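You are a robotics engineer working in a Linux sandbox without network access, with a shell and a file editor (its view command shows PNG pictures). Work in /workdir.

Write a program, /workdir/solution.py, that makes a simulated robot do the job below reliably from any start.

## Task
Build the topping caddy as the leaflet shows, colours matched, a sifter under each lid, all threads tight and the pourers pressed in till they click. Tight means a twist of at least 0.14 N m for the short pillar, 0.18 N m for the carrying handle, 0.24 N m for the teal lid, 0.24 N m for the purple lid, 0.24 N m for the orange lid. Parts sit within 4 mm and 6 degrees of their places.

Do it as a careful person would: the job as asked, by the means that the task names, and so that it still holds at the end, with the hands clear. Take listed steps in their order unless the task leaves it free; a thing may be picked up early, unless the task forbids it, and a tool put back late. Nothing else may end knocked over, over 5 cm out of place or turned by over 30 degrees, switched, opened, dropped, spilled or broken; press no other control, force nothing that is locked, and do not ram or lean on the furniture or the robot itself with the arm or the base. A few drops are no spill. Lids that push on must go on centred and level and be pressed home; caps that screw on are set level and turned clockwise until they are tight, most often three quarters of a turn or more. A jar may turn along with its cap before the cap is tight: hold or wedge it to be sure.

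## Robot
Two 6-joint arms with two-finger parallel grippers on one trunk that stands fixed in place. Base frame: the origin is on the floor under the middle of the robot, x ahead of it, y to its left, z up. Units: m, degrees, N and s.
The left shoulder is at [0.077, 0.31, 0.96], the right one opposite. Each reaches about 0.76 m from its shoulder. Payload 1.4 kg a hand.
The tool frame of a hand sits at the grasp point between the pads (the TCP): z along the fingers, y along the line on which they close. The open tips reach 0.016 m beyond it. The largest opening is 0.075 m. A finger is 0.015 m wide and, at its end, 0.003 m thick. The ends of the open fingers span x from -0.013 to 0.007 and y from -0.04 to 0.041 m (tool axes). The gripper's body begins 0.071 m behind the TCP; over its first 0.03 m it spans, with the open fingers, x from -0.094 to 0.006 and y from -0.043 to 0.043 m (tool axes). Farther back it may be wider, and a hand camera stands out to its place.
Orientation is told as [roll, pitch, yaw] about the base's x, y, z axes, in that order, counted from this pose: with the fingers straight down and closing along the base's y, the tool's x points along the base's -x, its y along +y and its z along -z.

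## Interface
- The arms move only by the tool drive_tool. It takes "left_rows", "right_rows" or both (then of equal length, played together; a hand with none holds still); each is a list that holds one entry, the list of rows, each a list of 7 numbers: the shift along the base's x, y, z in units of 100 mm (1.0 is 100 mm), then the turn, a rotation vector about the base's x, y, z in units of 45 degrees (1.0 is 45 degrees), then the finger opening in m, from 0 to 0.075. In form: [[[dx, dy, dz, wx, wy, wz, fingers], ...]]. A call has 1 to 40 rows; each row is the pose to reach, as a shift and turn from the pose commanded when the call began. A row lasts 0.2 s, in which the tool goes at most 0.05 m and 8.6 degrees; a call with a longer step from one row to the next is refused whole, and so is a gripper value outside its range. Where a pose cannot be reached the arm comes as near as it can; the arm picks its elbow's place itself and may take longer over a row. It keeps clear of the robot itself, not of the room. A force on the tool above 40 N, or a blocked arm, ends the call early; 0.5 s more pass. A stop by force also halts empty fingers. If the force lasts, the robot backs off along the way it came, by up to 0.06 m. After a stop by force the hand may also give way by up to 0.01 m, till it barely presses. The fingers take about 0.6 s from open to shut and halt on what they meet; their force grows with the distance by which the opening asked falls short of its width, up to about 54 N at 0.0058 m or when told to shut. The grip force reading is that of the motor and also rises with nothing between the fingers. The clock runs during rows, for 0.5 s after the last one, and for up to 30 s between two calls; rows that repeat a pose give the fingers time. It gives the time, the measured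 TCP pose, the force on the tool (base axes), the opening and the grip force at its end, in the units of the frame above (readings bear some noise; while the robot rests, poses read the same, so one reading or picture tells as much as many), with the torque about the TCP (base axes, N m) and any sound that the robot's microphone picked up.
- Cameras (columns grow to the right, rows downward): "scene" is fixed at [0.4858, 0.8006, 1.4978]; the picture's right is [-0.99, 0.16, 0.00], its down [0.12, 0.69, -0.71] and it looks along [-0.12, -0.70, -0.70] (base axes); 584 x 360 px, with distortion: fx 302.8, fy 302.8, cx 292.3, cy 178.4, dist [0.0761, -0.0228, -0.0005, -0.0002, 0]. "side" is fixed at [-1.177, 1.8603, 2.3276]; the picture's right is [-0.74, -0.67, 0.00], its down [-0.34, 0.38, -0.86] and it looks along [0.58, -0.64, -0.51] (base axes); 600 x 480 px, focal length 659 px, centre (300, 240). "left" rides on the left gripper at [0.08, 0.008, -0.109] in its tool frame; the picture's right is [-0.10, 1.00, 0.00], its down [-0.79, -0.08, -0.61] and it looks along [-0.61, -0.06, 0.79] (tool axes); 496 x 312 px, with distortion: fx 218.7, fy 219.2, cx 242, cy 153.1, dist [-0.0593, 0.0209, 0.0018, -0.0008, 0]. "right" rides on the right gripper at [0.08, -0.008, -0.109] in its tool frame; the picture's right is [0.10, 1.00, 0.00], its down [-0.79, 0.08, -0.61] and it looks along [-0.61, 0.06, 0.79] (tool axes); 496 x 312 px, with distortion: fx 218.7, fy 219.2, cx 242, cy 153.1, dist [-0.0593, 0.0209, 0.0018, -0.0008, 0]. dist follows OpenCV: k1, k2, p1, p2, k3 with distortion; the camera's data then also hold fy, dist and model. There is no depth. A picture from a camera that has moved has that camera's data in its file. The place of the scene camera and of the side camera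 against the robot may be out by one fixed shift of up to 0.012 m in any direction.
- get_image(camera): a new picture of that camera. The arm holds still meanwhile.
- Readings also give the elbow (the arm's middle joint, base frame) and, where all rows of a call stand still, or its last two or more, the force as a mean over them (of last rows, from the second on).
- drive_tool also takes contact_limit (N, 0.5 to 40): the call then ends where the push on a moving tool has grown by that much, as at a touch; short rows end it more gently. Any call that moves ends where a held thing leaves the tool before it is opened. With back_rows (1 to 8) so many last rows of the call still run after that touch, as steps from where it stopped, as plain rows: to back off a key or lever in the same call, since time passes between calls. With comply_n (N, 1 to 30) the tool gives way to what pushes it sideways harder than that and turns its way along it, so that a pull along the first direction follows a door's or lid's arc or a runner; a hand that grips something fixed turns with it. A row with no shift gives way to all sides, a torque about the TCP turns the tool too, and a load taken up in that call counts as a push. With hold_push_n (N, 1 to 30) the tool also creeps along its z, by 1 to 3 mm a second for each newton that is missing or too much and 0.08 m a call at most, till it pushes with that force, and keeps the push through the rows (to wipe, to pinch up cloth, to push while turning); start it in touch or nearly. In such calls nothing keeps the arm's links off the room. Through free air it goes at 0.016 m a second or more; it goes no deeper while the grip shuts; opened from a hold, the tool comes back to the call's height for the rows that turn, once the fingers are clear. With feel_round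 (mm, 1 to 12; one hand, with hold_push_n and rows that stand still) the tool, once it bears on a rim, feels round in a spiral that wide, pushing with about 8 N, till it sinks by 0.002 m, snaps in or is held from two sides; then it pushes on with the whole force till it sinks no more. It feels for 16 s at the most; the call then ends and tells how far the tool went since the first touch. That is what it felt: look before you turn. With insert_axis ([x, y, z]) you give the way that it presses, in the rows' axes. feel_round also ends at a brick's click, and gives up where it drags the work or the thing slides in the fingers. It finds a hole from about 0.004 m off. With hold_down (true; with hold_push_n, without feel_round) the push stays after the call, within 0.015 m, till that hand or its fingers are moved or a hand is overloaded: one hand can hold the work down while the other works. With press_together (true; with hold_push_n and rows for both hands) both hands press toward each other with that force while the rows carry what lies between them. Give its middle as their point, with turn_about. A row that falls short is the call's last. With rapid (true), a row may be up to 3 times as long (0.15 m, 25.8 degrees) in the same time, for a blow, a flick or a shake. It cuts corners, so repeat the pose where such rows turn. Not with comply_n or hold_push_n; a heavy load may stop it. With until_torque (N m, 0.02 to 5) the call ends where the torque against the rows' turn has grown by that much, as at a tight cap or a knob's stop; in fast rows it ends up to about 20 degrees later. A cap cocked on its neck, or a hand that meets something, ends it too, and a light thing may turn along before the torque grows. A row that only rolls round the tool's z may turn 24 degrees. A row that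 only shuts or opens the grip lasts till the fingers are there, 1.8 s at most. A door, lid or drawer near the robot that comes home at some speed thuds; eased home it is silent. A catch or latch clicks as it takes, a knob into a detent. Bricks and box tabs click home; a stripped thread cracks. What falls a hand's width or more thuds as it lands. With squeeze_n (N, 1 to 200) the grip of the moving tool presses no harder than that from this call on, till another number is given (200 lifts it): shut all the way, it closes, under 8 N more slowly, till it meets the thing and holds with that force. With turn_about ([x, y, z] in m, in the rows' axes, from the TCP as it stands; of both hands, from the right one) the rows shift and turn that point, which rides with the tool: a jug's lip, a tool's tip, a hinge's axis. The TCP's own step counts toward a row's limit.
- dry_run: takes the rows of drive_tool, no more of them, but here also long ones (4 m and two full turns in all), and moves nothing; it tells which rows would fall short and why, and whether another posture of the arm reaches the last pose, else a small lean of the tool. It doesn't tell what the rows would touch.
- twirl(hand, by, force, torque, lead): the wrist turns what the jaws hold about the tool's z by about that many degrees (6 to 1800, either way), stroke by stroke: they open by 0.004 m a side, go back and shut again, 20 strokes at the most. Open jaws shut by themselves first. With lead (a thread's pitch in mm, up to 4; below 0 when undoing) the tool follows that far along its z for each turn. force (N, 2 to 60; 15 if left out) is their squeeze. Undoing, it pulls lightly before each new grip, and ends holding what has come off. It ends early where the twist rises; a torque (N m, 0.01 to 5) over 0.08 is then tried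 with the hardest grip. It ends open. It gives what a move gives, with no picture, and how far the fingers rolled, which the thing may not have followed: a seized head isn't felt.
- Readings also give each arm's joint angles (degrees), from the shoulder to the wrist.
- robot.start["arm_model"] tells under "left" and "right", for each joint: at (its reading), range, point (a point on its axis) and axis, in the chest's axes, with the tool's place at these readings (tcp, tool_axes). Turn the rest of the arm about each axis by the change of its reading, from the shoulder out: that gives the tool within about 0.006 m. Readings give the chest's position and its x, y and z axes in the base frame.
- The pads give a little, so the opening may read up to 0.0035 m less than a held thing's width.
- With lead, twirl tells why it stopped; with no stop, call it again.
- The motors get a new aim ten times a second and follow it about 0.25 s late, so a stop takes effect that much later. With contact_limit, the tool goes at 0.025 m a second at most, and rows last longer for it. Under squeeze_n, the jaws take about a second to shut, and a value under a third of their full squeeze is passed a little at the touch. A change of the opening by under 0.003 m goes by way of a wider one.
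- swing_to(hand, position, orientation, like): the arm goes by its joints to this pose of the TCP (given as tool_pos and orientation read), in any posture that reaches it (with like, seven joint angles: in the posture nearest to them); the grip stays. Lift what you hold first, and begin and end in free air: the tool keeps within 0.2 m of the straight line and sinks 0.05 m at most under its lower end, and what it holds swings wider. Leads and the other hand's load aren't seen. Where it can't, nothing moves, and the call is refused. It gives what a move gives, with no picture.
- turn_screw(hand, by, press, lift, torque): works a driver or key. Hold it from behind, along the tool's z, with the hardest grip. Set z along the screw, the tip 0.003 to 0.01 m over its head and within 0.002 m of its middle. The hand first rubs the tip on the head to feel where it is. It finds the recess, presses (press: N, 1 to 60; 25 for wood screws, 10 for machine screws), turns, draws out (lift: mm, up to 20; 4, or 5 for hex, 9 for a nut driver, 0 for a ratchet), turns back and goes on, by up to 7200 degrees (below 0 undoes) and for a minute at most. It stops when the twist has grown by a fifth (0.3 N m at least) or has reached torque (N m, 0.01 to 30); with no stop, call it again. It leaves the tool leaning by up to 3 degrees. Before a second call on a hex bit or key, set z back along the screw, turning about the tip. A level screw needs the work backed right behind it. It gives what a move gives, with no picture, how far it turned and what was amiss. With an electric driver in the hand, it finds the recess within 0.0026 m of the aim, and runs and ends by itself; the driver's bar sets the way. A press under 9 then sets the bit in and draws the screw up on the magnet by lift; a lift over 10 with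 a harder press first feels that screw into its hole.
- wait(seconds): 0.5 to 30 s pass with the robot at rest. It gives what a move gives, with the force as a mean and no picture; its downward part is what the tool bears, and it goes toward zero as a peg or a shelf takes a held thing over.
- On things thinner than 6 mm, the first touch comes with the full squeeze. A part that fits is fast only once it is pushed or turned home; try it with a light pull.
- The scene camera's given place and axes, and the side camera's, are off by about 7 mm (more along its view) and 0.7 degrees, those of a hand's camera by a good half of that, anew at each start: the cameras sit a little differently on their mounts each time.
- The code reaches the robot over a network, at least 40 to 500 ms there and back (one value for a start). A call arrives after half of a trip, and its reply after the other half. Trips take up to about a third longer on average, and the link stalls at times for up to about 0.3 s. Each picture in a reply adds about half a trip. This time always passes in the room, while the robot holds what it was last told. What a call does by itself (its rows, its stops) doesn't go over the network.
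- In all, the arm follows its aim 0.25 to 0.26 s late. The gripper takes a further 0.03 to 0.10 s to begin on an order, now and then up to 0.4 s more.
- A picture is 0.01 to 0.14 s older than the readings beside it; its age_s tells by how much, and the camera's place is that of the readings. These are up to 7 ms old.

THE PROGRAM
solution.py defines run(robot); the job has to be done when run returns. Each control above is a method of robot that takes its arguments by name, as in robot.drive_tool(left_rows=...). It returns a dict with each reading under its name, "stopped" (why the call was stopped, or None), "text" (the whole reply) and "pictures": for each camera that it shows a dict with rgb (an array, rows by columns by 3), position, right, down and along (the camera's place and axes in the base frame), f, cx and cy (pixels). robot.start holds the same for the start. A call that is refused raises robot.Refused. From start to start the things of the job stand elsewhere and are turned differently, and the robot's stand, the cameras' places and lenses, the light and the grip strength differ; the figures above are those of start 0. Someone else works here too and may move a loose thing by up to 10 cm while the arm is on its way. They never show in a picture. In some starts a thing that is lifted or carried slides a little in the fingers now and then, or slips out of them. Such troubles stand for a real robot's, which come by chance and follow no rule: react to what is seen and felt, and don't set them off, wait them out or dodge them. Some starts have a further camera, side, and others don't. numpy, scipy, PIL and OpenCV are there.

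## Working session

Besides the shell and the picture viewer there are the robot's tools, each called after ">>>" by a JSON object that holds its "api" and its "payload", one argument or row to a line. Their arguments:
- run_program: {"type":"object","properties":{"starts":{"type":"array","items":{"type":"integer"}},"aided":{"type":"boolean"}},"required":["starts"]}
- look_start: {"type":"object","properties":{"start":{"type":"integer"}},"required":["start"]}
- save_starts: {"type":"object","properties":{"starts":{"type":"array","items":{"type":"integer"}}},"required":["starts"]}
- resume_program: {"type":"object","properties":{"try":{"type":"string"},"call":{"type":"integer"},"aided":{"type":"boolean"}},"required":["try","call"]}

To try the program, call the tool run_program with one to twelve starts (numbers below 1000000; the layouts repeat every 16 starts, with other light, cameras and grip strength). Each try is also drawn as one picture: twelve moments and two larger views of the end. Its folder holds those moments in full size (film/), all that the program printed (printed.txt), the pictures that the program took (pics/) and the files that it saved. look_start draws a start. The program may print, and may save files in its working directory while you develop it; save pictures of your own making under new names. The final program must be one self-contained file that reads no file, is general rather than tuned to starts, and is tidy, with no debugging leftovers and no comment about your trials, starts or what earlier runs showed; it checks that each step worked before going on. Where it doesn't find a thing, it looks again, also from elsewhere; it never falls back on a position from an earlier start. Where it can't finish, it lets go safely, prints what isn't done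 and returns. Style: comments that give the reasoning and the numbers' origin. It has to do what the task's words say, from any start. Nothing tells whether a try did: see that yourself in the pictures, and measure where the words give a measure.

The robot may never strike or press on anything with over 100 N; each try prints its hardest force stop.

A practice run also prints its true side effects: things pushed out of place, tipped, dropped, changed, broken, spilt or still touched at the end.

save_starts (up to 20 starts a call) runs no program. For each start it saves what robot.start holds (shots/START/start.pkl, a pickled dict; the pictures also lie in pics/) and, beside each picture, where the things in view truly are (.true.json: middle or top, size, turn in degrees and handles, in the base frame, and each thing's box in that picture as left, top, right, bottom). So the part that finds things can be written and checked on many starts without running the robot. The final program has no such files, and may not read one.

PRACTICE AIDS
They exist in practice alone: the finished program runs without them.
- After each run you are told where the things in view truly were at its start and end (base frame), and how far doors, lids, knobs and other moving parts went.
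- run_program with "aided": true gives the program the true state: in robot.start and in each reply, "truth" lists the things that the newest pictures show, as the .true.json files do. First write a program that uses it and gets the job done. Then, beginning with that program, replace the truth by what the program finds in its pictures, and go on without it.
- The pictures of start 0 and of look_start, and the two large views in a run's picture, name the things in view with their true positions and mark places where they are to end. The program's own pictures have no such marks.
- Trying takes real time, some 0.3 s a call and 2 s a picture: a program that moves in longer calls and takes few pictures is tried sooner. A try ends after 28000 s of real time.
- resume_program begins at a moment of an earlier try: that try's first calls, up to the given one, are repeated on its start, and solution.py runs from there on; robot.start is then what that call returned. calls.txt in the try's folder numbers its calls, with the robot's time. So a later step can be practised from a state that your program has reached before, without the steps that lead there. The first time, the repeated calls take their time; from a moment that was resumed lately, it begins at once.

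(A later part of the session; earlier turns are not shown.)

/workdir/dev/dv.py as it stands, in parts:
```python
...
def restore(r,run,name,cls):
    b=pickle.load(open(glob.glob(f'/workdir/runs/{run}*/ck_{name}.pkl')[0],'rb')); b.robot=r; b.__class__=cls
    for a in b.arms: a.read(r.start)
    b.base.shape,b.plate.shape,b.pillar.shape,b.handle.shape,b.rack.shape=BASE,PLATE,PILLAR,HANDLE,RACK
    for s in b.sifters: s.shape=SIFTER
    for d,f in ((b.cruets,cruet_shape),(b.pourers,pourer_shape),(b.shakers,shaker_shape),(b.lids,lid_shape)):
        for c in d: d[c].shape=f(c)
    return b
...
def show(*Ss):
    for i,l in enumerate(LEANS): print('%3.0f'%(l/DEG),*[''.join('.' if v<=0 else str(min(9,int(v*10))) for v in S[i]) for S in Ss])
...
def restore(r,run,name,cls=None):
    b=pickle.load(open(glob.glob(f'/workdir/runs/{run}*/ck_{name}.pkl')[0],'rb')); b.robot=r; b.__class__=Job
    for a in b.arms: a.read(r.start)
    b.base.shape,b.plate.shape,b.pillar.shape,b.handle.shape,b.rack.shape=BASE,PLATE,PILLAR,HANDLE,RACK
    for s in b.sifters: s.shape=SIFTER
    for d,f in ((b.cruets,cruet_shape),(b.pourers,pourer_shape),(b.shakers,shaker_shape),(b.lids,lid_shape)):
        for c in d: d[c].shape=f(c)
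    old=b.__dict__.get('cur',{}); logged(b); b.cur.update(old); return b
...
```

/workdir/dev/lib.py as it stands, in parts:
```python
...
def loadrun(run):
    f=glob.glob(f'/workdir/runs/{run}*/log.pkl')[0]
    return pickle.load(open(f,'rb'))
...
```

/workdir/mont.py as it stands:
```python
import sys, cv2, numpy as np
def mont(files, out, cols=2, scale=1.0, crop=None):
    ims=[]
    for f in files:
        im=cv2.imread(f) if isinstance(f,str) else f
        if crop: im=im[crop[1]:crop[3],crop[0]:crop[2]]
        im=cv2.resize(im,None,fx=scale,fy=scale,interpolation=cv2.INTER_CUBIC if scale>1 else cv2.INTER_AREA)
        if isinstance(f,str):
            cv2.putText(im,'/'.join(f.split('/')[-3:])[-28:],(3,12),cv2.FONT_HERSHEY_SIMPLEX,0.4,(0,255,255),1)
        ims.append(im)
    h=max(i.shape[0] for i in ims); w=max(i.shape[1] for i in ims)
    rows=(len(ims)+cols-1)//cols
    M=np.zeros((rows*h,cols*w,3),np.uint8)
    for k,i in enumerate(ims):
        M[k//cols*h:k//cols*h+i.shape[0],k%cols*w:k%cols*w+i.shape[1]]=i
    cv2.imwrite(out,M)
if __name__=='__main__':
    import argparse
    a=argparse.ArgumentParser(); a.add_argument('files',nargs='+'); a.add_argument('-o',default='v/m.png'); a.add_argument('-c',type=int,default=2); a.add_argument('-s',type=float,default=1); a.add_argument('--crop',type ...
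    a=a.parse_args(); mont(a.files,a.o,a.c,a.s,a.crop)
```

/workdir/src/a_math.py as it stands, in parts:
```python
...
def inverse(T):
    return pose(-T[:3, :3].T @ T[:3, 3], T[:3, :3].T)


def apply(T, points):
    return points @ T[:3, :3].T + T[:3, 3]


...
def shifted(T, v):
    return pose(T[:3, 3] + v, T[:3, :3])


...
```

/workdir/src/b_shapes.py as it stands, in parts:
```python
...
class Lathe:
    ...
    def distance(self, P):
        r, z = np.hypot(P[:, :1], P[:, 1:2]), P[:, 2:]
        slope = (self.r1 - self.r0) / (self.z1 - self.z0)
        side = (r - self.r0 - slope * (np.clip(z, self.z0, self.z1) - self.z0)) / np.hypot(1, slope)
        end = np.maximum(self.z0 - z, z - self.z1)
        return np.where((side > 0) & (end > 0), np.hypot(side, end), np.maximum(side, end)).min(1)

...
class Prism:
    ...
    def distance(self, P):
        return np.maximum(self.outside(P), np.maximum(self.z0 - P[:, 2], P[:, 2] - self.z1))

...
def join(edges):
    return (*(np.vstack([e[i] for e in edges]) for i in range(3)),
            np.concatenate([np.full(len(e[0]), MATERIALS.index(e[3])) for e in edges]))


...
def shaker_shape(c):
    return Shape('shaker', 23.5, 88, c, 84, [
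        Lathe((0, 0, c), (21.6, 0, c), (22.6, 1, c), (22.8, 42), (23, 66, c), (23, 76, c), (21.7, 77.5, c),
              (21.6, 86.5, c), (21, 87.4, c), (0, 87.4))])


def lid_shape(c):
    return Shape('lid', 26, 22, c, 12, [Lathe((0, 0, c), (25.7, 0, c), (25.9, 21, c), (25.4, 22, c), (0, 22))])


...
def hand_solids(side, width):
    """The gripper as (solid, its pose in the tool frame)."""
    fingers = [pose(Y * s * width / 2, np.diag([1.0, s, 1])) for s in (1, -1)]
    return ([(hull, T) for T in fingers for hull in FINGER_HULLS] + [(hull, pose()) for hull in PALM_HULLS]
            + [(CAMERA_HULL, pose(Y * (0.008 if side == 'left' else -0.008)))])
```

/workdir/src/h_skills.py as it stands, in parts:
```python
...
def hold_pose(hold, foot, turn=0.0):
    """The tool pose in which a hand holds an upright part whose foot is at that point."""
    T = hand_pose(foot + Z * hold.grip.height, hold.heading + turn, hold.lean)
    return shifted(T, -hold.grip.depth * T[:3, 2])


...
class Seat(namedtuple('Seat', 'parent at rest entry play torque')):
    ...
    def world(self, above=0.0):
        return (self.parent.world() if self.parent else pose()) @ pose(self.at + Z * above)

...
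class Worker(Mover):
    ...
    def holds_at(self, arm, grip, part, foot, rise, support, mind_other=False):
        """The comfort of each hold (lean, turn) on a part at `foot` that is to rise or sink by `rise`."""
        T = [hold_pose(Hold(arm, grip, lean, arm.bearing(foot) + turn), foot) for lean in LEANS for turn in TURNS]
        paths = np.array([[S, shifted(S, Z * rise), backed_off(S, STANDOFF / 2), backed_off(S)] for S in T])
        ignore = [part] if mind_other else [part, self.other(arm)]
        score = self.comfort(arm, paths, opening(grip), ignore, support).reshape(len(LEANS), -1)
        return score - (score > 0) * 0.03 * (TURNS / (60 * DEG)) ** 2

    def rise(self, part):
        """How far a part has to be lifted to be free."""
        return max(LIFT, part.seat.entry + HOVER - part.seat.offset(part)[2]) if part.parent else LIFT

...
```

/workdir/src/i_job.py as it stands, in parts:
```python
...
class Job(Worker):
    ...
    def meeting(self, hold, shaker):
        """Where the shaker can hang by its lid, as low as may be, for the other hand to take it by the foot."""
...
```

```bash
cd /workdir; grep -v "stroke\|twist" runs/033_start32/log.txt | cut -c1-170 | head -230
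```

```text
[0] plan green cruet 0.59 right h 127 lean 75 head -15 -> -28
[2]    see r green cruet 61/68 s 1.8 [-1.   2.1  0.3  0.2 -0.1 -0. ]
[10]    see r green cruet 39/62 s 1.3 [ 0.1 -0.5  1.   0.1  0.6  1.6]
    doubt 1.64 at 135
[12]    see l base 125/159 s 1.7 [ 0.1 -0.2 -0.5  0.2  0.1 -0.5]
[12]    see l green cruet 53/73 s 1.6 [ 0.3 -1.5 -1.3  0.2  0.5  0.9]
    doubt 0.88 at 101
[18]    lowered to 35.2 [ 0.7  0.4 34.5] err [ 0 -1 1]t1 F [-0.5, -0.1, -0.2]
[19]    lowered to 23.5 [ 0.9  0.  23.7] err [ 0 -1 1]t1 F [-0.4, -0.9, -0.2]
[20]    lowered to 11.7 [ 1.  -0.3 11.1] err [ 0 -1 2]t1 F [-0.2, -0.7, -0.3]
[21]    lowered to 0.0 [1.  1.1 2.2] err [ 1 -1 1]t1 F [0.4, 1.5, 0.5]
[22]    lowered to 0.0 [ 0.7 -0.3  2.2] err [0 0 2]t0 F [-1.6, -3.5, 0.4]
## checkpoint green_cruet_in call 22 t=781.5
[26]    see r green cruet 52/69 s 1.3 [ 0.7  1.2 -0.1  0.9  0.5 -1.3]
  DONE green cruet [-0.3  0.8  2.7] [499  54 819] -156.0 0 [429  -6 757] -105.0 0 [429  -6 757] -105.0 0
## checkpoint green_cruet_done call 26 t=785.9
[26] plan yellow cruet 0.99 right h 82 lean 38 head 14 -> 27
[28]    see r yellow cruet 113/125 s 1.0 [-1.2  0.3  0.8  0.1 -0.  -0.2]
[35]    see r base 69/73 s 1.1 [ 0.6  0.2  0.4 -0.  -0.1  0.4]
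[35]    see r yellow cruet 104/112 s 1.5 [-0.7 -0.4  1.4 -0.6  1.   1.5]
    doubt 0.80 at -147
[37]    lowered to 35.2 [-0.  -0.9 31.8] err [0 1 0]t1 F [-1.1, -0.4, -0.4]
[38]    lowered to 23.5 [ 0.8 -1.  20. ] err [0 0 1]t1 F [-2.0, -1.1, 0.1]
[39]    lowered to 11.7 [ 0.7 -0.8  8.9] err [0 0 0]t1 F [0.2, -0.4, -0.7]
[40]    lowered to 0.0 [-0.8  0.9  1.5] err [1 0 0]t1 F [-0.7, 0.0, 1.4]
## checkpoint yellow_cruet_in call 40 t=815.1
[44]    see r base 54/61 s 0.5 [ 0.5 -0.1  0.1  0.1 -0.  -0.1]
[44]    see r yellow cruet 84/90 s 2.1 [-2.7 -1.5 -0.2 -0.5  1.1 -0.1]
  DONE yellow cruet [ 1.  -0.9  0.9] [460 -95 819] -132.0 0 [429  -6 757] -105.0 0 [429  -6 757] -105.0 0
## checkpoint yellow_cruet_done call 44 t=819.5
[44] plan red pourer 0.76 right h 24 lean 22 head -4 -> 4
[46]    see r red cruet 8/14 s 0.6 [ 0.1  0.5 -0.8 -0.1 -0.   0.2]
[46]    see r red pourer 42/43 s 0.7 [ 0.4  0.1 -0.8 -0.1 -0.3 -0. ]
[52]    see r red cruet 31/38 s 1.5 [ 0.1  0.9  0.6  0.7  0.1 -0.3]
[52]    see r red pourer 28/42 s 1.8 [ 2.4  0.4 -2.   1.7 -0.3  2.7]
    doubt 0.99 at -165
[57]    lowered to 9.0 [-0.  -1.   9.6] err [0 0 2]t0 F [0.4, -0.3, 0.3]
## checkpoint red_pourer_in call 57 t=843.5
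[58]    press 3 0 [-1.   2.1  3.9]
[59]     ['heard: snap']
[59]    press 6 1 [-0.7  0.3  1.3]
[60]    press 9 1 [-1.4  1.2  0.4]
[64]    see r red cruet 20/29 s 0.9 [-0.1 -0.1 -0.8  0.2 -0.1 -0.2]
[64]    see r red pourer 40/49 s 1.0 [-1.9 -0.5  1.7 -0.1 -0.8 -0.9]
  DONE red pourer [-0.1  0.1 -0.1] [478 -20 903] -82.0 0 [478 -20 819] -34.0 0 [429  -6 757] -105.0 0
## checkpoint red_pourer_done call 64 t=852.3
[64] plan green pourer 0.99 right h 24 lean 38 head -18 -> 17
[66]    see r green pourer 63/64 s 0.5 [-0.7  0.2  0.8  0.1  0.2  0. ]
[73]    see r green cruet 70/73 s 1.2 [-0.6 -1.4  0.5 -0.2 -0.  -0. ]
[73]    see r green pourer 24/47 s 1.5 [0.6 0.  0.5 1.  0.7 0.8]
    doubt 1.47 at -165
    doubt 1.46 at -163
    doubt 1.45 at -163
[82]    lowered to 9.0 [ 0.1 -0.2  6.3] err [ 0 0 -1]t1 F [0.9, 0.2, 0.8]
## checkpoint green_pourer_in call 82 t=890.3
[83]     ['heard: snap']
[83]    press 3 2 [-0.6 -1.4 -0. ]
[84]    press 6 2 [-0.3 -1.7 -1.5]
[88]    see r green cruet 50/53 s 0.8 [-0.9 -0.3 -0.1 -0.2 -0.1  0.1]
[88]    see r green pourer 53/62 s 1.2 [-0.1  0.2  0.8 -0.2  0.3 -0.8]
  DONE green pourer [-0.   0.1  0.1] [499  54 903] -57.0 0 [499  54 819] -156.0 0 [429  -6 757] -105.0 0
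## checkpoint green_pourer_done call 88 t=897.7
[88] plan yellow pourer 1.00 right h 24 lean 22 head 12 -> 27
[90]    see r yellow cruet 30/33 s 1.5 [ 1.9  0.8  0.6 -0.  -0.2 -0.3]
[90]    see r yellow pourer 54/62 s 2.1 [-3.9 -0.6  2.2  0.5 -0.8 -0.2]
[97]    see r yellow cruet 62/75 s 2.0 [-1.9 -0.9  3.1  0.3 -0.1  0.4]
[97]    see r yellow pourer 37/48 s 1.3 [ 1.4  0.7 -0.6 -0.9 -0.9 -0.9]
    doubt 0.95 at -153
[99]    lowered to 9.0 [-0.2 -0.3  7.2] err [-1 -1 1]t0 F [1.1, 1.4, 1.1]
## checkpoint yellow_pourer_in call 99 t=920.1
[100]     ['heard: snap']
[100]    press 3 3 [-2.7 -0.1  1.4]
[101]    press 6 3 [-3.  -0.4  0.7]
[105]    see r yellow cruet 38/51 s 3.6 [-2.3 -2.   3.5  0.  -0.7 -0.3]
[105]    see r yellow pourer 55/59 s 0.8 [-0.4 -0.1  0.   0.2 -0.5 -0. ]
  DONE yellow pourer [-0.1  0.  -0.1] [457 -96 903] -75.0 0 [457 -96 819] -132.0 0 [429  -6 757] -105.0 0
## checkpoint yellow_pourer_done call 105 t=927.4
[105] plan purple shaker 0.83 left h 68 lean 60 head -48 -> -44
[108]    see l purple shaker 58/80 s 0.9 [-0.3  0.9  0.6 -0.1  0.2  0.2]
[115]    see l purple shaker 82/104 s 1.7 [-0.1  0.4 -0.1  1.2  0.9 -4.8]
    doubt 1.01 at 135
[117]    lowered to 35.2 [-1.  -0.7 33.5] err [1 0 0]t4 F [0.7, 1.1, -3.9]
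[118]    lowered to 23.5 [-0.7  0.2 20.7] err [1 0 0]t4 F [0.1, 0.5, 0.5]
[119]    lowered to 11.7 [-0.7  0.4  9.3] err [ 2 0 -1]t4 F [-0.1, 0.5, 1.1]
[120]    lowered to 0.0 [ 3.3  7.8 10.2] err [ 3 -2 -2]t1 F [-2.9, 2.9, 4.8]
[121]    lowered to 0.0 [0.6 2.  9.6] err [ 3 -1 -1]t2 F [0.3, -1.0, -0.2]
[122]    lowered to 0.0 [-0.7  2.1 10. ] err [ 4 0 -1]t2 F [1.3, -0.5, -1.8]
[124]    see l purple shaker 79/105 s 0.8 [ 0.2 -0.1 -0.2  0.7  0.2 -1.6]
    doubt 1.29 at 135
[126]    see r base 34/42 s 1.2 [ 1.1  0.9  0.2 -0.1 -0.1 -0.1]
[126]    see r purple shaker 53/57 s 2.9 [ 0.  -0.9  0.3 -1.4 -1.6 -0.2]
    doubt 0.38 at 117
[131]    lowered to 35.2 [ 0.5 -0.7 32.1] err [ 1 0 -1]t3 F [0.4, -0.5, 1.1]
[132]    lowered to 23.5 [-0.2 -1.  20.7] err [ 2 -1 0]t3 F [0.3, -0.4, 0.2]
[133]    lowered to 11.7 [ 0.  -1.1  9.1] err [ 1 -1 0]t3 F [0.2, 0.5, -1.7]
[134]    lowered to 0.0 [0.6 1.2 0.9] err [ 1 -1 -1]t3 F [-2.1, 2.4, 4.7]
## checkpoint purple_shaker_in call 134 t=1003.8
[138]    see l base 43/94 s 1.3 [ 0.7 -1.2 -0.7  0.1  0.   0.2]
[138]    see l purple shaker 31/57 s 1.5 [ 2.1 -2.5 -0.3  0.1  0.6 -0.1]
  DONE purple shaker [0.7 1.3 1.1] [379   7 796] -82.0 0 [429  -6 757] -106.0 0 [429  -6 757] -106.0 0
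## checkpoint purple_shaker_done call 138 t=1008.2
[138] plan orange shaker 0.76 right h 68 lean 52 head 35 -> 39
[141]    see r orange shaker 82/91 s 1.1 [-0.4 -0.7  0.4  0.2  0.1 -0.1]
[147]    see r base 51/51 s 1.7 [ 0.2  0.2  0.9 -0.   0.1  0.2]
[147]    see r orange shaker 89/107 s 1.6 [-0.8 -0.5  1.1 -0.3  1.1 -5.2]
    doubt 0.90 at -140
[150]    lowered to 35.2 [ 0.  -1.7 31.1] err [ 0 0 -1]t1 F [-0.7, -0.8, 0.4]
[151]    lowered to 23.5 [-0.6 -0.4 20.5] err [0 1 0]t1 F [0.2, 0.0, -0.2]
[152]    lowered to 11.7 [-0.2 -0.2  8.9] err [0 1 0]t1 F [-0.4, -0.3, 0.4]
[153]    lowered to 0.0 [-1.7  1.3  0.7] err [0 1 0]t1 F [-0.6, -0.1, 2.6]
## checkpoint orange_shaker_in call 153 t=1047.8
[157]    see r base 72/75 s 0.9 [-0.3  1.   0.1 -0.  -0.1  0.3]
[157]    see r orange shaker 52/64 s 0.9 [-1.3 -0.7  0.4 -0.7  0.6  0.3]
  DONE orange shaker [-1.3  0.8  0.4] [359 -67 796] -59.0 0 [429  -6 757] -106.0 0 [429  -6 757] -106.0 0
## checkpoint orange_shaker_done call 157 t=1052.2
[157] plan teal shaker 0.77 left h 68 lean 52 head -73 -> -34
[160]    see l teal shaker 67/86 s 1.8 [-0.2  1.1  0.1 -0.2  0.1  0.4]
[168]    see l base 30/34 s 2.6 [ 2.7  0.3 -0.3  0.1 -0.2  0.3]
[168]    see l teal shaker 90/108 s 2.3 [-1.2 -0.4  0.4 -0.5  0.9  1.6]
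    doubt 0.91 at 144
[173]    lowered to 35.2 [-0.4  1.  32.9] err [ 1 -1 0]t1 F [1.3, 0.4, -0.3]
[174]    lowered to 23.5 [-0.4 -0.5 20.5] err [ 1 -2 -1]t0 F [0.1, -0.6, -0.6]
[175]    lowered to 11.7 [-0.1  0.   9.2] err [ 2 -1 -1]t0 F [0.2, -0.2, -0.7]
[176]    lowered to 0.0 [0.5 2.4 0. ] err [ 2 -1 -1]t0 F [0.1, 0.9, 0.9]
## checkpoint teal_shaker_in call 176 t=1090.6
[180]    see l base 64/76 s 1.1 [ 0.5 -1.4 -0.5 -0.   0.  -0.1]
[180]    see l teal shaker 45/65 s 0.9 [ 1.3 -1.  -0.5  0.1  0.7 -0.8]
  DONE teal shaker [0.6 4.4 1.1] [401  83 796] -26.0 0 [429  -6 757] -106.0 0 [429  -6 757] -106.0 0
## checkpoint teal_shaker_done call 180 t=1095.0
[180] plan sifter 1 0.78 left h 18 lean 0 head -88 -> -156
[182]    see l sifter 1 21/24 s 1.4 [-0.4 -2.2 -4.  -1.  -0.7  1. ]
[189]    see l purple shaker 22/36 s 3.0 [ -2.8  -1.  -10.2  -1.1   0.2   0.2]
[189]    see l sifter 1 3/24 s 3.5 [-1.6 -0.9 -3.3  2.6 -8.2  1.7]
[190]    see l purple shaker 19/34 s 3.2 [ -4.1  -1.7 -13.9  -0.1  -0.4   0.4]
[190]    see l sifter 1 6/24 s 2.0 [-1.6 -0.6 -3.3  3.3 -8.2  2.3]
    doubt 2.34 at -155
    doubt 2.34 at -155
    doubt 2.34 at -155
[196]    lowered to 0.0 [-0.2  0.3  0. ] err [ 0 0 -1]t1 F [0.4, -1.4, 2.7]
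## checkpoint sifter_1_in call 196 t=1133.4
[200]    see l purple shaker 6/24 s 1.8 [ 1.4  0.9  5.2 -0.8  0.1  0.1]
[200]    see l sifter 1 24/24 s 0.7 [-0.8 -0.4 -1.9 -1.9 -0.2  0.1]
  DONE sifter 1 [-0.2 -0.4 -2.5] [380   7 841] -138.0 0 [380   7 796] -82.0 0 [429  -6 757] -106.0 0
## checkpoint sifter_1_done call 200 t=1137.8
[200] plan sifter 2 0.85 left h 18 lean 0 head 31 -> -164
[202]    see l sifter 2 18/24 s 1.4 [ 1.8  0.6 -4.2  1.2 -3.1 -0. ]
[209]    see l orange shaker 29/35 s 1.5 [-0.8  1.3 -2.2 -0.1  0.3  0.1]
[209]    see l sifter 2 9/24 s 3.4 [-3.  -0.4 -4.3  1.7 -6.9  5.1]
[210]    see l orange shaker 24/35 s 0.9 [-1.  -0.  -2.6  0.  -0.3 -0. ]
[210]    see l sifter 2 16/24 s 3.0 [ -1.8  -0.4  -7.2   3.2 -14.7   1.8]
    doubt 2.32 at -165
    doubt 2.33 at -165
    doubt 2.33 at -165
[219]    lowered to 0.0 [ 0.7 -2.   1.5] err [ 0 -2 1]t1 F [0.0, -1.3, 2.3]
## checkpoint sifter_2_in call 219 t=1186.5
[223]    see l orange shaker 11/22 s 1.6 [ 3.1 -0.7  5.3  0.1  0.2  0.5]
[223]    see l sifter 2 24/24 s 0.6 [ 0.1  0.1  0.1  1.6  0.4 -0.5]
  DONE sifter 2 [ 1.  -1.3 -0. ] [360 -67 841] 119.0 0 [359 -67 796] -59.0 0 [429  -6 757] -106.0 0
## checkpoint sifter_2_done call 223 t=1190.9
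[223] plan sifter 3 1.00 left h 18 lean 30 head -15 -> -41
[225]    see l teal shaker 24/34 s 1.8 [ 4.9 -5.3 -2.7 -0.3  0.6 -0.7]
[225]    see l sifter 3 24/24 s 1.6 [ 1.1  0.2 -0.1 -0.1 -0.1 -1. ]
[231]    see l teal shaker 41/48 s 2.6 [-0.4  0.5 -0.2 -1.  -0.8 -1.2]
[231]    see l sifter 3 24/24 s 0.2 [-0.1  0.1 -0.2 -0.2  0.1 -0.2]
    doubt 0.96 at 138
[233]    see r teal shaker 28/29 s 1.1 [ 1.6  2.2 -2.8  0.5  0.4 -0. ]
[233]    see r sifter 3 10/13 s 0.7 [ 1.8  2.5 -1.6  0.9 -0.9  0. ]
    doubt 0.94 at 137
[235]    see r teal shaker 29/29 s 1.1 [ 2.   2.3 -3.2  0.5  0.1 -0.2]
[235]    see r sifter 3 11/14 s 1.5 [ 2.6  3.  -2.3  2.  -3.7  0. ]
    doubt 0.93 at 137
[237]    see r teal shaker 27/28 s 1.0 [ 1.8  1.9 -2.6  0.4  0.2  0.1]
[237]    see r sifter 3 8/12 s 0.6 [ 1.9  2.3 -1.6  0.5 -1.4 -0. ]
[240]    lowered to 0.0 [-0.3 -1.5 -0.4] err [ 0 0 -2]t0 F [-0.1, 0.8, 1.6]
## checkpoint sifter_3_in call 240 t=1230.6
[244]    see l teal shaker 22/31 s 2.3 [-1.3  1.3  1.8 -1.  -0.4 -0. ]
[244]    see l sifter 3 24/24 s 0.8 [-1.3  2.   1.5  0.3  1.2 -0.9]
  DONE sifter 3 [ 0.3 -1.3 -0.4] [402  83 841] -112.0 0 [401  83 796] -26.0 0 [429  -6 757] -106.0 0
## checkpoint sifter_3_done call 244 t=1235.0
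[244] plan purple lid 0.63 right h 14 lean 45 head -30 -> 14
[247]    see r purple lid 79/83 s 0.6 [-0.9  0.7  0.4 -0.1  0.5  0.1]
[253]    see r purple shaker 23/35 s 1.0 [-1.9 -0.3  2.  -0.1 -0.1  0. ]
[253]    see r purple lid 44/59 s 2.7 [ 7.3  2.5 -2.1 -1.2  3.5  1.2]
    doubt 1.00 at -163
[255]    see l purple shaker 17/23 s 0.8 [ 0.9 -3.  -2.   0.1 -0.2  0. ]
[255]    see l purple lid 31/35 s 3.0 [ 0.1  0.5  0.7  3.7 -2.4 -3.2]
    doubt 0.50 at 91
[260]    lowered to 12.8 [0.6 0.2 9. ] err ? F [-0.5, 0.2, 0.5]
[261]    lowered to 3.5 [1.  1.2 0.2] err ? F [0.8, -0.4, 1.8]
## checkpoint purple_lid_in call 261 t=1274.7
## checkpoint purple_lid_snug call 297 t=1374.2
[297]    meeting 0.33351291415452977 Meeting(foot=array([0.33, 0.  , 0.87]), heading=-1.5707963267948966, lean=1.4835298641951802)
[303]    see r purple lid 22/31 s 1.0 [ 1.7 -0.2 -1.1  0.3  0.6 -0.1]
[303]    see r purple shaker 43/50 s 2.1 [-3.7  0.3  0.2  0.1  1.4  0. ]
[306]    see l purple lid 16/27 s 0.8 [ 0.4 -5.   4.1  0.  -0.1 -0.4]
[306]    see l purple shaker 52/84 s 2.1 [-0.1  1.3  0.7  0.5  1.  -0.4]
## checkpoint purple_lid_both call 309 t=1405.4
[318]    see l purple lid 15/20 s 1.1 [-0.3 -6.9  4.2 -0.1  0.1  0.1]
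[318]    see l purple shaker 36/84 s 1.7 [-0.6  0.5  0.   0.6  1.   1.1]
[321]    see r purple lid 27/36 s 0.5 [-0.5  0.1  0.5  0.6 -0.   0.1]
[321]    see r purple shaker 42/49 s 1.7 [-3.5  0.3  0.9 -0.2  0.8 -0.1]
    doubt 0.96 at 168
[324]    lowered to 35.2 [-1.1  0.1 32.6] err [ 1 0 -1]t1 F [0.0, 0.3, -0.9]
[325]    lowered to 23.5 [-1.2  0.1 20.3] err [ 1 0 -1]t1 F [0.0, 0.1, 0.5]
[326]    lowered to 11.7 [-1.2  0.   8.1] err [ 0 0 -1]t2 F [-0.2, -1.3, 0.0]
[327]    lowered to 0.0 [-0.9  0.9  0.2] err [ 1 0 -2]t2 F [-1.4, 0.4, 0.4]
[331]    see r purple shaker 11/14 s 1.0 [ 2.6 -0.5 -1.3 -0.3  0.6 -0. ]
[331]    see r purple lid 68/78 s 1.0 [ 1.1  0.3 -0.8 -0.5  0.9 -0.4]
  DONE purple lid [-0.   0.1 -0. ] ? [380   8 796] 11.0 0 [429  -6 757] -106.0 0
## checkpoint purple_lid_done call 331 t=1448.3
[331] plan orange lid 0.84 right h 14 lean 38 head 54 -> 121
[333]    see r orange shaker 32/48 s 0.7 [-0.1 -0.5  0.  -0.3  0.   0. ]
[333]    see r orange lid 85/85 s 0.8 [-0.4 -0.9  0.8 -0.6 -0.1 -0. ]
[339]    see r orange shaker 26/33 s 1.4 [ 1.5 -1.6  2.6  0.4  0.1  0.1]
[339]    see r orange lid 37/68 s 0.7 [ 1.2 -1.7  1.5  0.4  0.5 -0.3]
[340]    see r orange shaker 26/33 s 1.4 [ 1.6 -2.1  3.2  0.2  0.3  0.3]
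[340]    see r orange lid 40/70 s 0.7 [ 1.4 -1.8  2.2  1.8  1.3  0.2]
    doubt 1.91 at 121
[342]    see l orange lid 23/23 s 0.7 [-0.8  0.3 -0.  -0.2  0.4  0. ]
    doubt 1.07 at 117
    doubt 1.07 at 117
[345]    lowered to 12.8 [-0.7 -0.2  8.9] err ? F [0.6, -0.2, -0.1]
[346]    lowered to 3.5 [ 0.1 -0.2  4. ] err ? F [0.1, -0.2, 3.4]
## checkpoint orange_lid_in call 346 t=1492.9
## checkpoint orange_lid_snug call 382 t=1614.4
[382]    meeting -0.11172300914846002 Meeting(foot=array([ 0.39, -0.05,  0.84]), heading=-1.7453292519943295, lean=1.5707963267948966)
Traceback (most recent call last):
  File "solution.py", line 7, in run
    try: lib.experiment(r)
         ~~~~~~~~~~~~~~^^^
```

View /workdir/runs/033_start32/film.png

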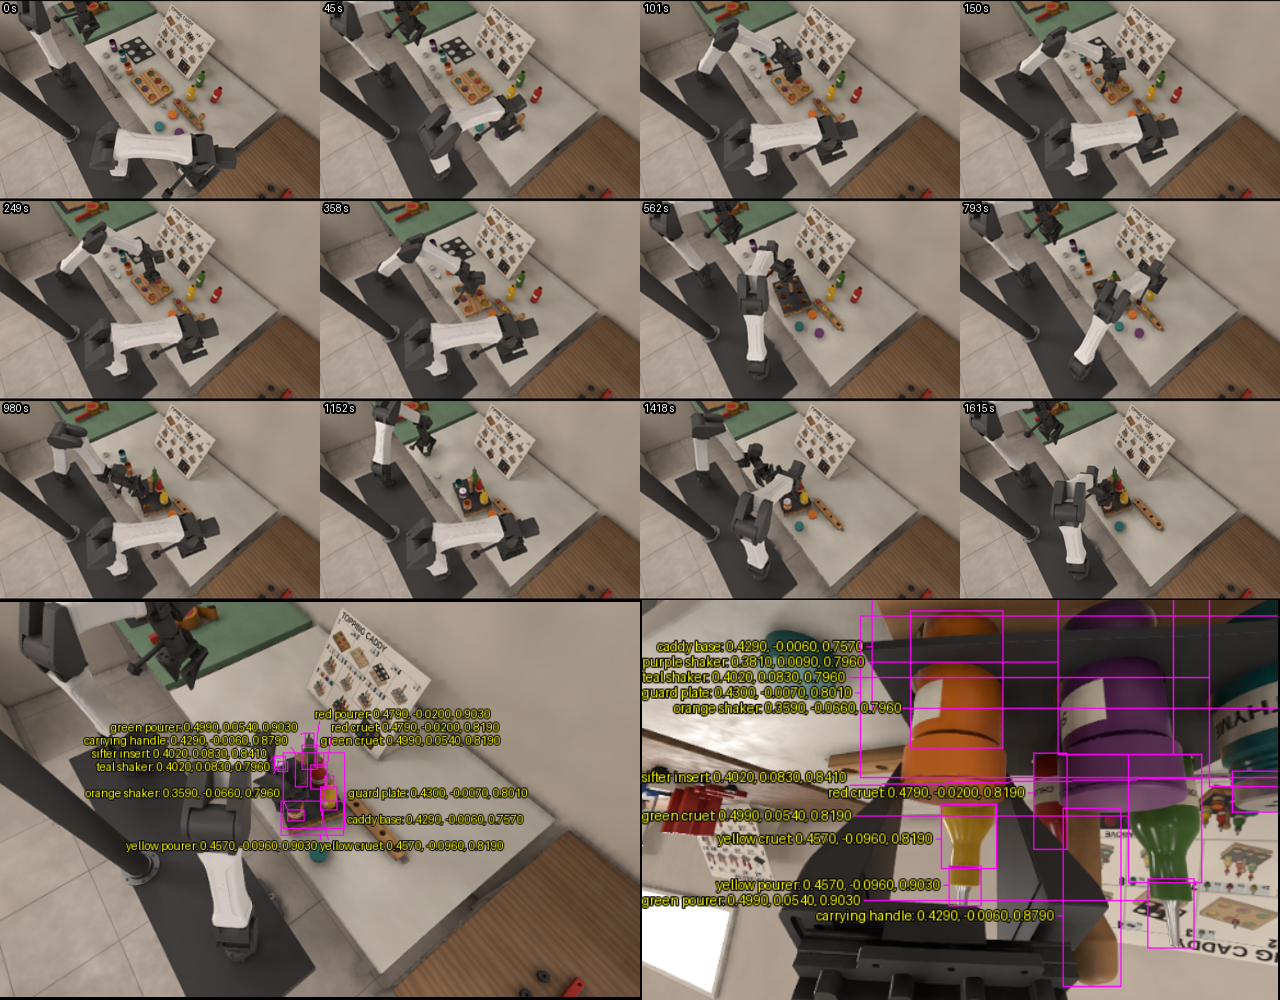

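```bash
cd /workdir; grep -n "stroke\|twist\|checkpoint.*lid" runs/033_start32/log.txt | cut -c1-150 | head -70; tail -5 runs/033_start32/calls.txt | cut -c1-200; ls -la --time-style=full-iso runs/033_start32/*.pkl | awk '{print $7,$9}' | cut -c1-9,19- | head -40; ls runs/033_start32
```

```text
190:## checkpoint purple_lid_in call 261 t=1274.7
191:[262]    stroke -39 0.01 [-4.3, -0.7, 7.8]  ? [380   8 796] -83.0 1
192:[267]    stroke -38 -0.01 [-4.5, -1.4, 8.4]  ? [380   8 796] -86.0 0
193:[272]    stroke -38 0.05 [-3.3, -1.4, 7.4]  ? [380   8 796] -87.0 0
194:[277]    stroke -38 0.01 [-3.7, -2.6, 8.0]  ? [381   8 796] -91.0 0
195:[282]    stroke -38 0.02 [-4.0, -1.2, 8.0]  ? [381   8 796] -96.0 0
196:[287]    stroke -38 0.0 [-4.2, -1.0, 8.6]  ? [381   8 796] -166.0 0
197:[292]    stroke -38 0.01 [-3.6, -1.2, 8.6]  ? [381   8 796] 97.0 0
198:[297]    stroke -38 0.01 [-3.1, -1.9, 8.9]  ? [380   8 796] 0.0 1
199:## checkpoint purple_lid_snug call 297 t=1374.2
205:## checkpoint purple_lid_both call 309 t=1405.4
206:[310]    stroke 120 -0.04 [-0.5, 1.6, -0.6] STOP ? [341   2 917] 137.0 1
207:     twist 0.27 114.7 ? [334   1 916] 135.0 1
208:     twist 0.45 109.5 ? [328   0 917] 133.0 2
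209:     twist 0.65 104.4 ? [323  -1 918] 131.0 2
222:## checkpoint purple_lid_done call 331 t=1448.3
236:## checkpoint orange_lid_in call 346 t=1492.9
237:[347]    stroke -59 0.02 [-3.4, -2.8, 8.2]  ? [360 -67 796] -62.0 0
238:[352]    stroke -29 0.04 [-2.6, -3.5, 8.1]  ? [359 -66 796] -65.0 0
239:[357]    stroke -29 0.04 [-3.1, -2.1, 8.0]  ? [360 -66 796] -68.0 0
240:[362]    stroke -28 0.06 [-3.3, -3.3, 8.1]  ? [357 -66 796] 172.0 0
241:[367]    stroke -28 0.03 [-2.9, -2.3, 7.6]  ? [360 -66 796] 38.0 0
242:[372]    stroke -28 0.05 [-3.0, -3.5, 8.7]  ? [359 -66 796] -96.0 0
243:[377]    stroke -28 0.04 [-4.5, -4.9, 8.6]  ? [360 -66 796] 130.0 0
244:[382]    stroke -29 0.06 [-2.3, -2.9, 7.8]  ? [359 -66 796] -5.0 0
245:## checkpoint orange_lid_snug call 382 t=1614.4
644 1599.5 s drive_tool
645 1600.8 s drive_tool
646 1606.9 s drive_tool
647 1608.7 s drive_tool
648 1614.4 s drive_tool
01:00:00. runs/033_start32/ck_green_cruet_done.pkl
00:59:56. runs/033_start32/ck_green_cruet_in.pkl
01:01:36. runs/033_start32/ck_green_pourer_done.pkl
01:01:27. runs/033_start32/ck_green_pourer_in.pkl
01:11:17. runs/033_start32/ck_orange_lid_in.pkl
01:14:27. runs/033_start32/ck_orange_lid_snug.pkl
01:03:48. runs/033_start32/ck_orange_shaker_done.pkl
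01:03:44. runs/033_start32/ck_orange_shaker_in.pkl
01:09:05. runs/033_start32/ck_purple_lid_both.pkl
01:10:10. runs/033_start32/ck_purple_lid_done.pkl
01:06:31. runs/033_start32/ck_purple_lid_in.pkl
01:08:31. runs/033_start32/ck_purple_lid_snug.pkl
01:03:13. runs/033_start32/ck_purple_shaker_done.pkl
01:03:09. runs/033_start32/ck_purple_shaker_in.pkl
01:00:54. runs/033_start32/ck_red_pourer_done.pkl
01:00:46. runs/033_start32/ck_red_pourer_in.pkl
01:04:49. runs/033_start32/ck_sifter_1_done.pkl
01:04:44. runs/033_start32/ck_sifter_1_in.pkl
01:05:28. runs/033_start32/ck_sifter_2_done.pkl
01:05:23. runs/033_start32/ck_sifter_2_in.pkl
01:05:59. runs/033_start32/ck_sifter_3_done.pkl
01:05:55. runs/033_start32/ck_sifter_3_in.pkl
01:04:19. runs/033_start32/ck_teal_shaker_done.pkl
01:04:14. runs/033_start32/ck_teal_shaker_in.pkl
01:00:27. runs/033_start32/ck_yellow_cruet_done.pkl
01:00:23. runs/033_start32/ck_yellow_cruet_in.pkl
01:01:58. runs/033_start32/ck_yellow_pourer_done.pkl
01:01:51. runs/033_start32/ck_yellow_pourer_in.pkl
01:14:28. runs/033_start32/log.pkl
calls.txt
ck_green_cruet_done.pkl
ck_green_cruet_in.pkl
ck_green_pourer_done.pkl
ck_green_pourer_in.pkl
ck_orange_lid_in.pkl
ck_orange_lid_snug.pkl
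ck_orange_shaker_done.pkl
ck_orange_shaker_in.pkl
ck_purple_lid_both.pkl
ck_purple_lid_done.pkl
ck_purple_lid_in.pkl
ck_purple_lid_snug.pkl
ck_purple_shaker_done.pkl
ck_purple_shaker_in.pkl
ck_red_pourer_done.pkl
ck_red_pourer_in.pkl
ck_sifter_1_done.pkl
ck_sifter_1_in.pkl
ck_sifter_2_done.pkl
ck_sifter_2_in.pkl
ck_sifter_3_done.pkl
ck_sifter_3_in.pkl
ck_teal_shaker_done.pkl
ck_teal_shaker_in.pkl
ck_yellow_cruet_done.pkl
ck_yellow_cruet_in.pkl
ck_yellow_pourer_done.pkl
ck_yellow_pourer_in.pkl
film
film.png
log.pkl
log.txt
ov
pics
printed.txt
solution.py
```

```bash
cd /workdir/dev; cat > q2.py <<'E'
from lib import *
import time
st,log=loadrun('033_start32')
class R: pass
r=R(); r.start=log[-1][2]; r.log=[]
b=restore(r,'033_start32','orange_lid_snug'); hold=b.extra[0]; lid=b.lids['orange']; sh=lid.parent
print(hold.lean/DEG)
comfort=b.holds_at(hold.arm,hold.grip,lid,lid.world()[:3,3],b.rise(sh),sh); show(comfort)
for lean in LEANS[3:]:
    t=time.time()
    try: b.meeting(hold._replace(lean=lean),sh)
    except Trouble: pass
    print(lean/DEG,time.time()-t)
E
python3 q2.py
```

```text
37.5
  0 281....12...............05653345.
  7 .650.2662...............15876433.
 15 .25157651.....0122......0369762..
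 22 ..5797652....37899740...0467970..
 30 ..1886551..379999999850.046784...
 38 ...47655569999999999999755686....
 45 ....5445655679999999999998422....
 52 ....022341123699999999999730.....
 60 .....01330.1149999999999982......
 68 .......3411236999999999994.......
 75 .......3654669976897777530.......
 82 .................................
[0]    meeting 0.1049689615886288 Meeting(foot=array([ 0.33, -0.05,  0.87]), heading=-1.3962634015954636, lean=1.4835298641951802)
22.5 0.20417165756225586
[0]    meeting -0.04900736771869768 Meeting(foot=array([ 0.36, -0.05,  0.84]), heading=-1.3962634015954636, lean=1.4835298641951802)
29.999999999999996 0.20490002632141113
[0]    meeting -0.11172300914846002 Meeting(foot=array([ 0.39, -0.05,  0.84]), heading=-1.7453292519943295, lean=1.5707963267948966)
37.5 0.21009254455566406
[0]    meeting -0.003180023382897686 Meeting(foot=array([0.33, 0.  , 0.9 ]), heading=-1.5707963267948966, lean=1.4835298641951802)
45.0 0.2119147777557373
[0]    meeting 0.0003284515662588179 Meeting(foot=array([ 0.33, -0.05,  0.94]), heading=-1.7453292519943295, lean=1.5707963267948966)
52.5 0.21578168869018555
[0]    meeting -0.11172300914846002 Meeting(foot=array([ 0.39, -0.05,  0.84]), heading=-1.7453292519943295, lean=1.5707963267948966)
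59.99999999999999 0.2193310260772705
[0]    meeting -0.11172300914846002 Meeting(foot=array([ 0.39, -0.05,  0.84]), heading=-1.7453292519943295, lean=1.5707963267948966)
67.5 0.2199382781982422
[0]    meeting -0.0702048649184865 Meeting(foot=array([0.33, 0.04, 0.84]), heading=-1.5707963267948966, lean=1.4835298641951802)
75.0 0.22188043594360352
[0]    meeting -0.4138836698091486 Meeting(foot=array([0.33, 0.  , 0.84]), heading=-1.7453292519943295, lean=1.4835298641951802)
82.5 0.1905965805053711
```

```bash
cd /workdir/dev; cat > q3.py <<'E'
from lib import *
b=type('B',(),{})
def gap(TR,wR,TL,wL):
    A=[(s,TR@T) for s,T in hand_solids('right',wR)]; B=[(s,TL@T) for s,T in hand_solids('left',wL)]
    return min(min(s.distance(apply(inverse(T)@Ta,a.skin)).min(),a.distance(apply(inverse(Ta)@T,s.skin)).min()) for a,Ta in A for s,T in B)
rel=np.arange(60,181,15)
print('      ',rel)
for fh in (16,):
  for hl in (90,75,60,45):
    TL=hold_pose(Hold(None,Grip(fh*MM,6*MM,0),hl*DEG,0),np.zeros(3))
    g=min(shaker_shape('teal').distance(apply(TL@T,s.skin)).min() for s,T in hand_solids('left',.0594)); g2=min(lid_shape('teal').distance(apply(TL@T,s.skin)-Z*.08).min() for s,T in hand_solids('left',.0594))
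    print('helper lean',hl,'gap to shaker',round(g*1e3),'lid',round(g2*1e3))
    for ll in (0,15,30,45,60):
        print('  %2d  '%ll,np.array([gap(hold_pose(Hold(None,GRIPS['lid'][0],ll*DEG,r*DEG),Z*.08),.066,TL,.046)*1e3 for r in rel]).round().astype(int))
E
python3 q3.py
cat > q4.py <<'E'
from lib import *
st,log=loadrun('033_start32')
class R: pass
r=R(); r.start=log[-1][2]; r.log=[]
b=restore(r,'033_start32','orange_lid_snug'); hold=b.extra[0]; lid=b.lids['orange']; sh=lid.parent
ign=[sh,lid,b.left,b.right]
H=np.arange(-150,151,15)
for foot in ([.33,0,.87],[.28,0,.90],[.28,0,.96],[.36,0,.98],[.42,0,1.0]):
    print(foot,'helper(left) headings',H[0],'..',H[-1],'| lid arm (right)')
    foot=np.array(foot)
    for lean in (90,75,60,45,30,15,0):
        T=[hold_pose(Hold(b.left,FOOT_GRIP,lean*DEG,h*DEG),foot) for h in H]
        s=b.comfort(b.left,np.array([[t,shifted(t,-STANDOFF*t[:3,2])] for t in T]),.06,ign,None)
        T=[hold_pose(Hold(b.right,hold.grip,lean*DEG,h*DEG),foot+Z*.08) for h in H]
        s2=b.comfort(b.right,np.array([[t] for t in T]),.066,ign,None)
        f=lambda s:''.join('.' if v<=0 else str(min(9,int(v*10))) for v in s)
        print('  %2d'%lean,f(s),f(s2))
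print(b.left.limits/DEG)
E
python3 q4.py
```

```text
       [ 60  75  90 105 120 135 150 165 180]
helper lean 90 gap to shaker 8 lid 30
   0   [12 12  8  4  7  9  4  6  6]
  15   [11 12  7  9 10 10 12 10 13]
  30   [10 11  6 13 14 12 16 17 30]
  45   [ 5  5  6 13 14 15 16 26 34]
  60   [ 0 -1  3 12 12 16 18 27 31]
helper lean 75 gap to shaker 8 lid 16
   0   [-6 -7 -6 -8 -8 -8 -6 -7 -1]
  15   [-6 -7 -6 -7 -6 -6 -5 -3  3]
  30   [-6 -7 -6 -7 -6 -5 -3  5  9]
  45   [-11 -12 -11  -8  -6  -4   0   7  14]
  60   [-11 -13 -11  -7  -5   0   1   7  16]
helper lean 60 gap to shaker 7 lid 1
   0   [-14 -14 -14 -14 -22 -26 -25 -21 -18]
  15   [-14 -14 -14 -15 -16 -15 -14 -11 -10]
  30   [-23 -15 -14 -14 -14 -13 -13 -11  -7]
  45   [-24 -14 -14 -14 -14 -14 -12  -8  -4]
  60   [-25 -14 -14 -14 -14 -14  -8  -7  -4]
helper lean 45 gap to shaker 0 lid -5
   0   [-19 -27 -27 -29 -29 -29 -30 -28 -25]
  15   [-30 -28 -27 -29 -30 -30 -30 -29 -25]
  30   [-30 -29 -29 -30 -29 -24 -19 -14 -13]
  45   [-29 -29 -30 -25 -17 -14 -14 -13 -13]
  60   [-28 -30 -21 -15 -14 -14 -14 -14 -11]
[0.33, 0, 0.87] helper(left) headings -150 .. 150 | lid arm (right)
  90 ..................... .........49999999....
  75 ...39997............. .........999999995...
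  60 ..599999............. ........89999999998..
  45 ..69999992228........ ........99999999999..
  30 .5699999999995....... ........89999999997..
  15 897999769999766...... ........38999999983..
   0 9999981..33..070..... .....01.............1
[0.28, 0, 0.9] helper(left) headings -150 .. 150 | lid arm (right)
  90 ..................... ............09999....
  75 ...4995.............. .........4446999973..
  60 ..99999.............. .........9999999999..
  45 .799999900000........ .........9999999999..
  30 0999999999999........ ........09999999998..
  15 799999999999961...... .........4899999962..
   0 998765556679999...... .....................
[0.28, 0, 0.96] helper(left) headings -150 .. 150 | lid arm (right)
  90 ....940.............. ..........9999999....
  75 ...4999.............. .........999999997...
  60 ..9999999994......... .........999999999...
  45 ..9999999998......... .........399999999...
  30 ..8999999996......... ..........69999993...
  15 ..2699999951......... .....................
   0 ..................... .....................
[0.36, 0, 0.98] helper(left) headings -150 .. 150 | lid arm (right)
  90 ....3999999.......... .........89999999....
  75 ...299999999......... .........999999995...
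  60 ...999999999......... .........999999999...
  45 ...999999999......... .........49999999....
  30 ...499999993......... ...........69993.....
  15 ......010............ .....................
   0 ..................... .....................
[0.42, 0, 1.0] helper(left) headings -150 .. 150 | lid arm (right)
  90 ....19999995......... ........099999996....
  75 ...299999999......... .........99999999....
  60 ...599999999......... .........99999999....
  45 ....99999999......... ..........999999.....
  30 .....999996.......... .....................
  15 ..................... .....................
   0 ..................... .....................
[[-148.  173.]
 [ -88.  118.]
 [   2.  175.]
 [ -88.   88.]
 [   2.  178.]
 [-118.  118.]]
```

```bash
cd /workdir/dev; cat ov.py; python3 ov.py 033_start32 189:130,60,370,260 209:130,60,370,260 231:130,60,370,260 339:130,60,370,260
```

```text
import cv2,sys,glob,numpy as np
# ov.py RUN i[:x0,y0,x1,y1] ...   (crop in the flipped 2x picture)
run=glob.glob(f'/workdir/runs/{sys.argv[1]}*')[0]; ims=[]
for a in sys.argv[2:]:
    i,*c=a.split(':'); im=cv2.imread(f'{run}/ov/{int(i):03d}.jpg'); x0,y0,x1,y1=map(int,c[0].split(',')) if c else (236,150,756,624)
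    im=cv2.resize(im[y0:y1,x0:x1],(520,474)); cv2.putText(im,i,(4,14),0,.5,(0,0,255)); ims.append(im)
while len(ims)%3: ims.append(ims[0]*0)
cv2.imwrite('/workdir/v/a.png',np.vstack([np.hstack(ims[i:i+3]) for i in range(0,len(ims),3)]))
```

View /workdir/v/a.png

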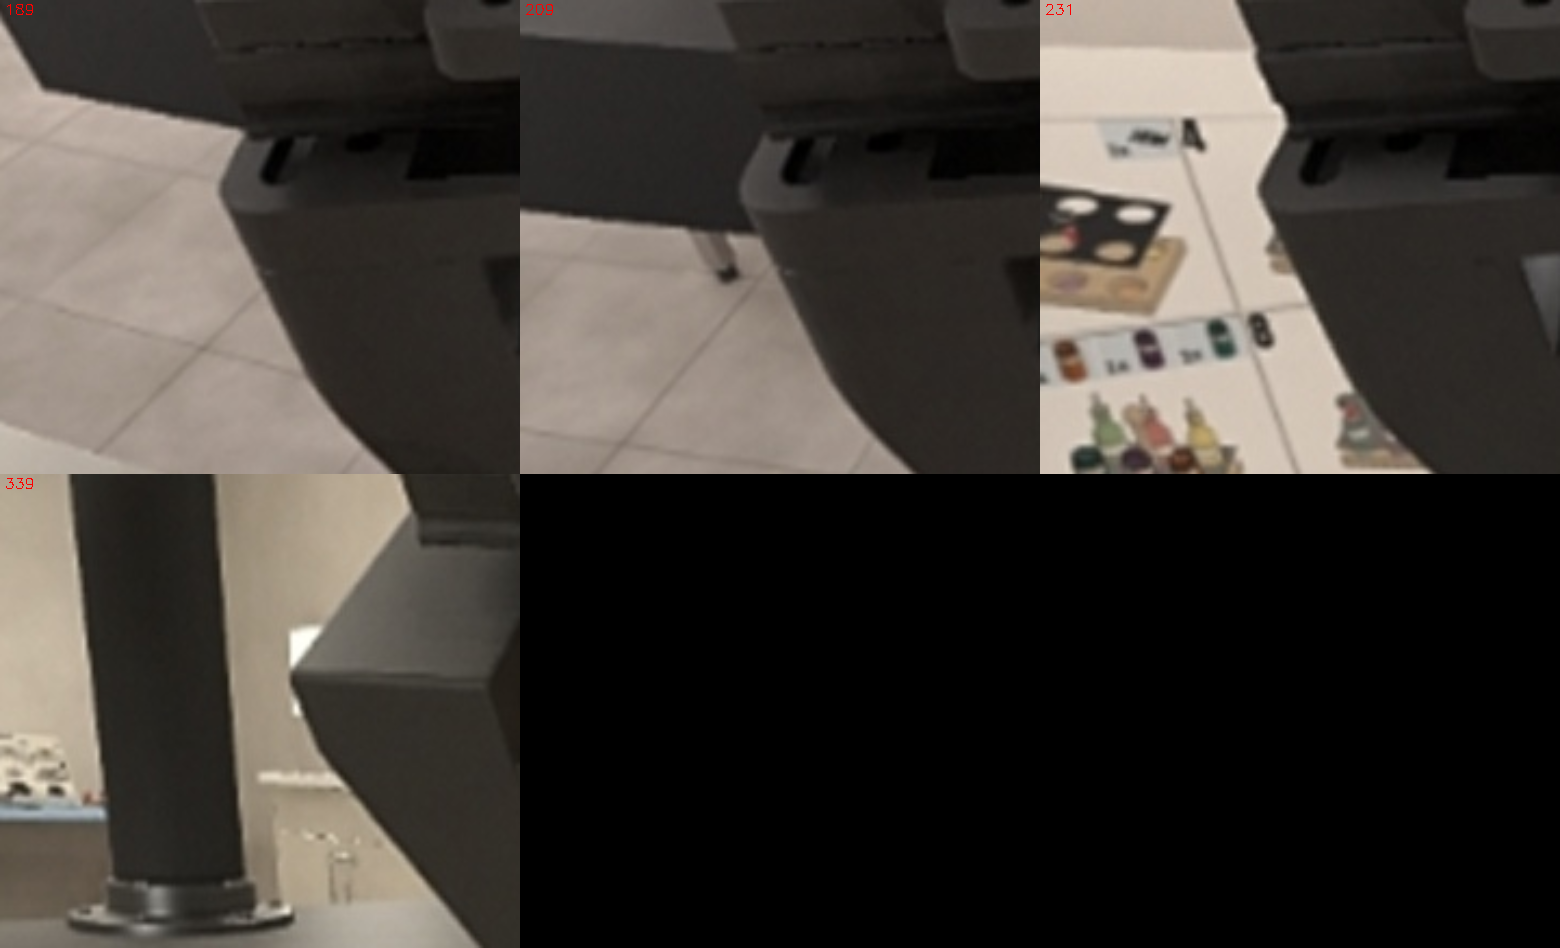

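```bash
cd /workdir/dev; python3 ov.py 033_start32 189 209 231 339 233 115
```

```text
(no output)
```

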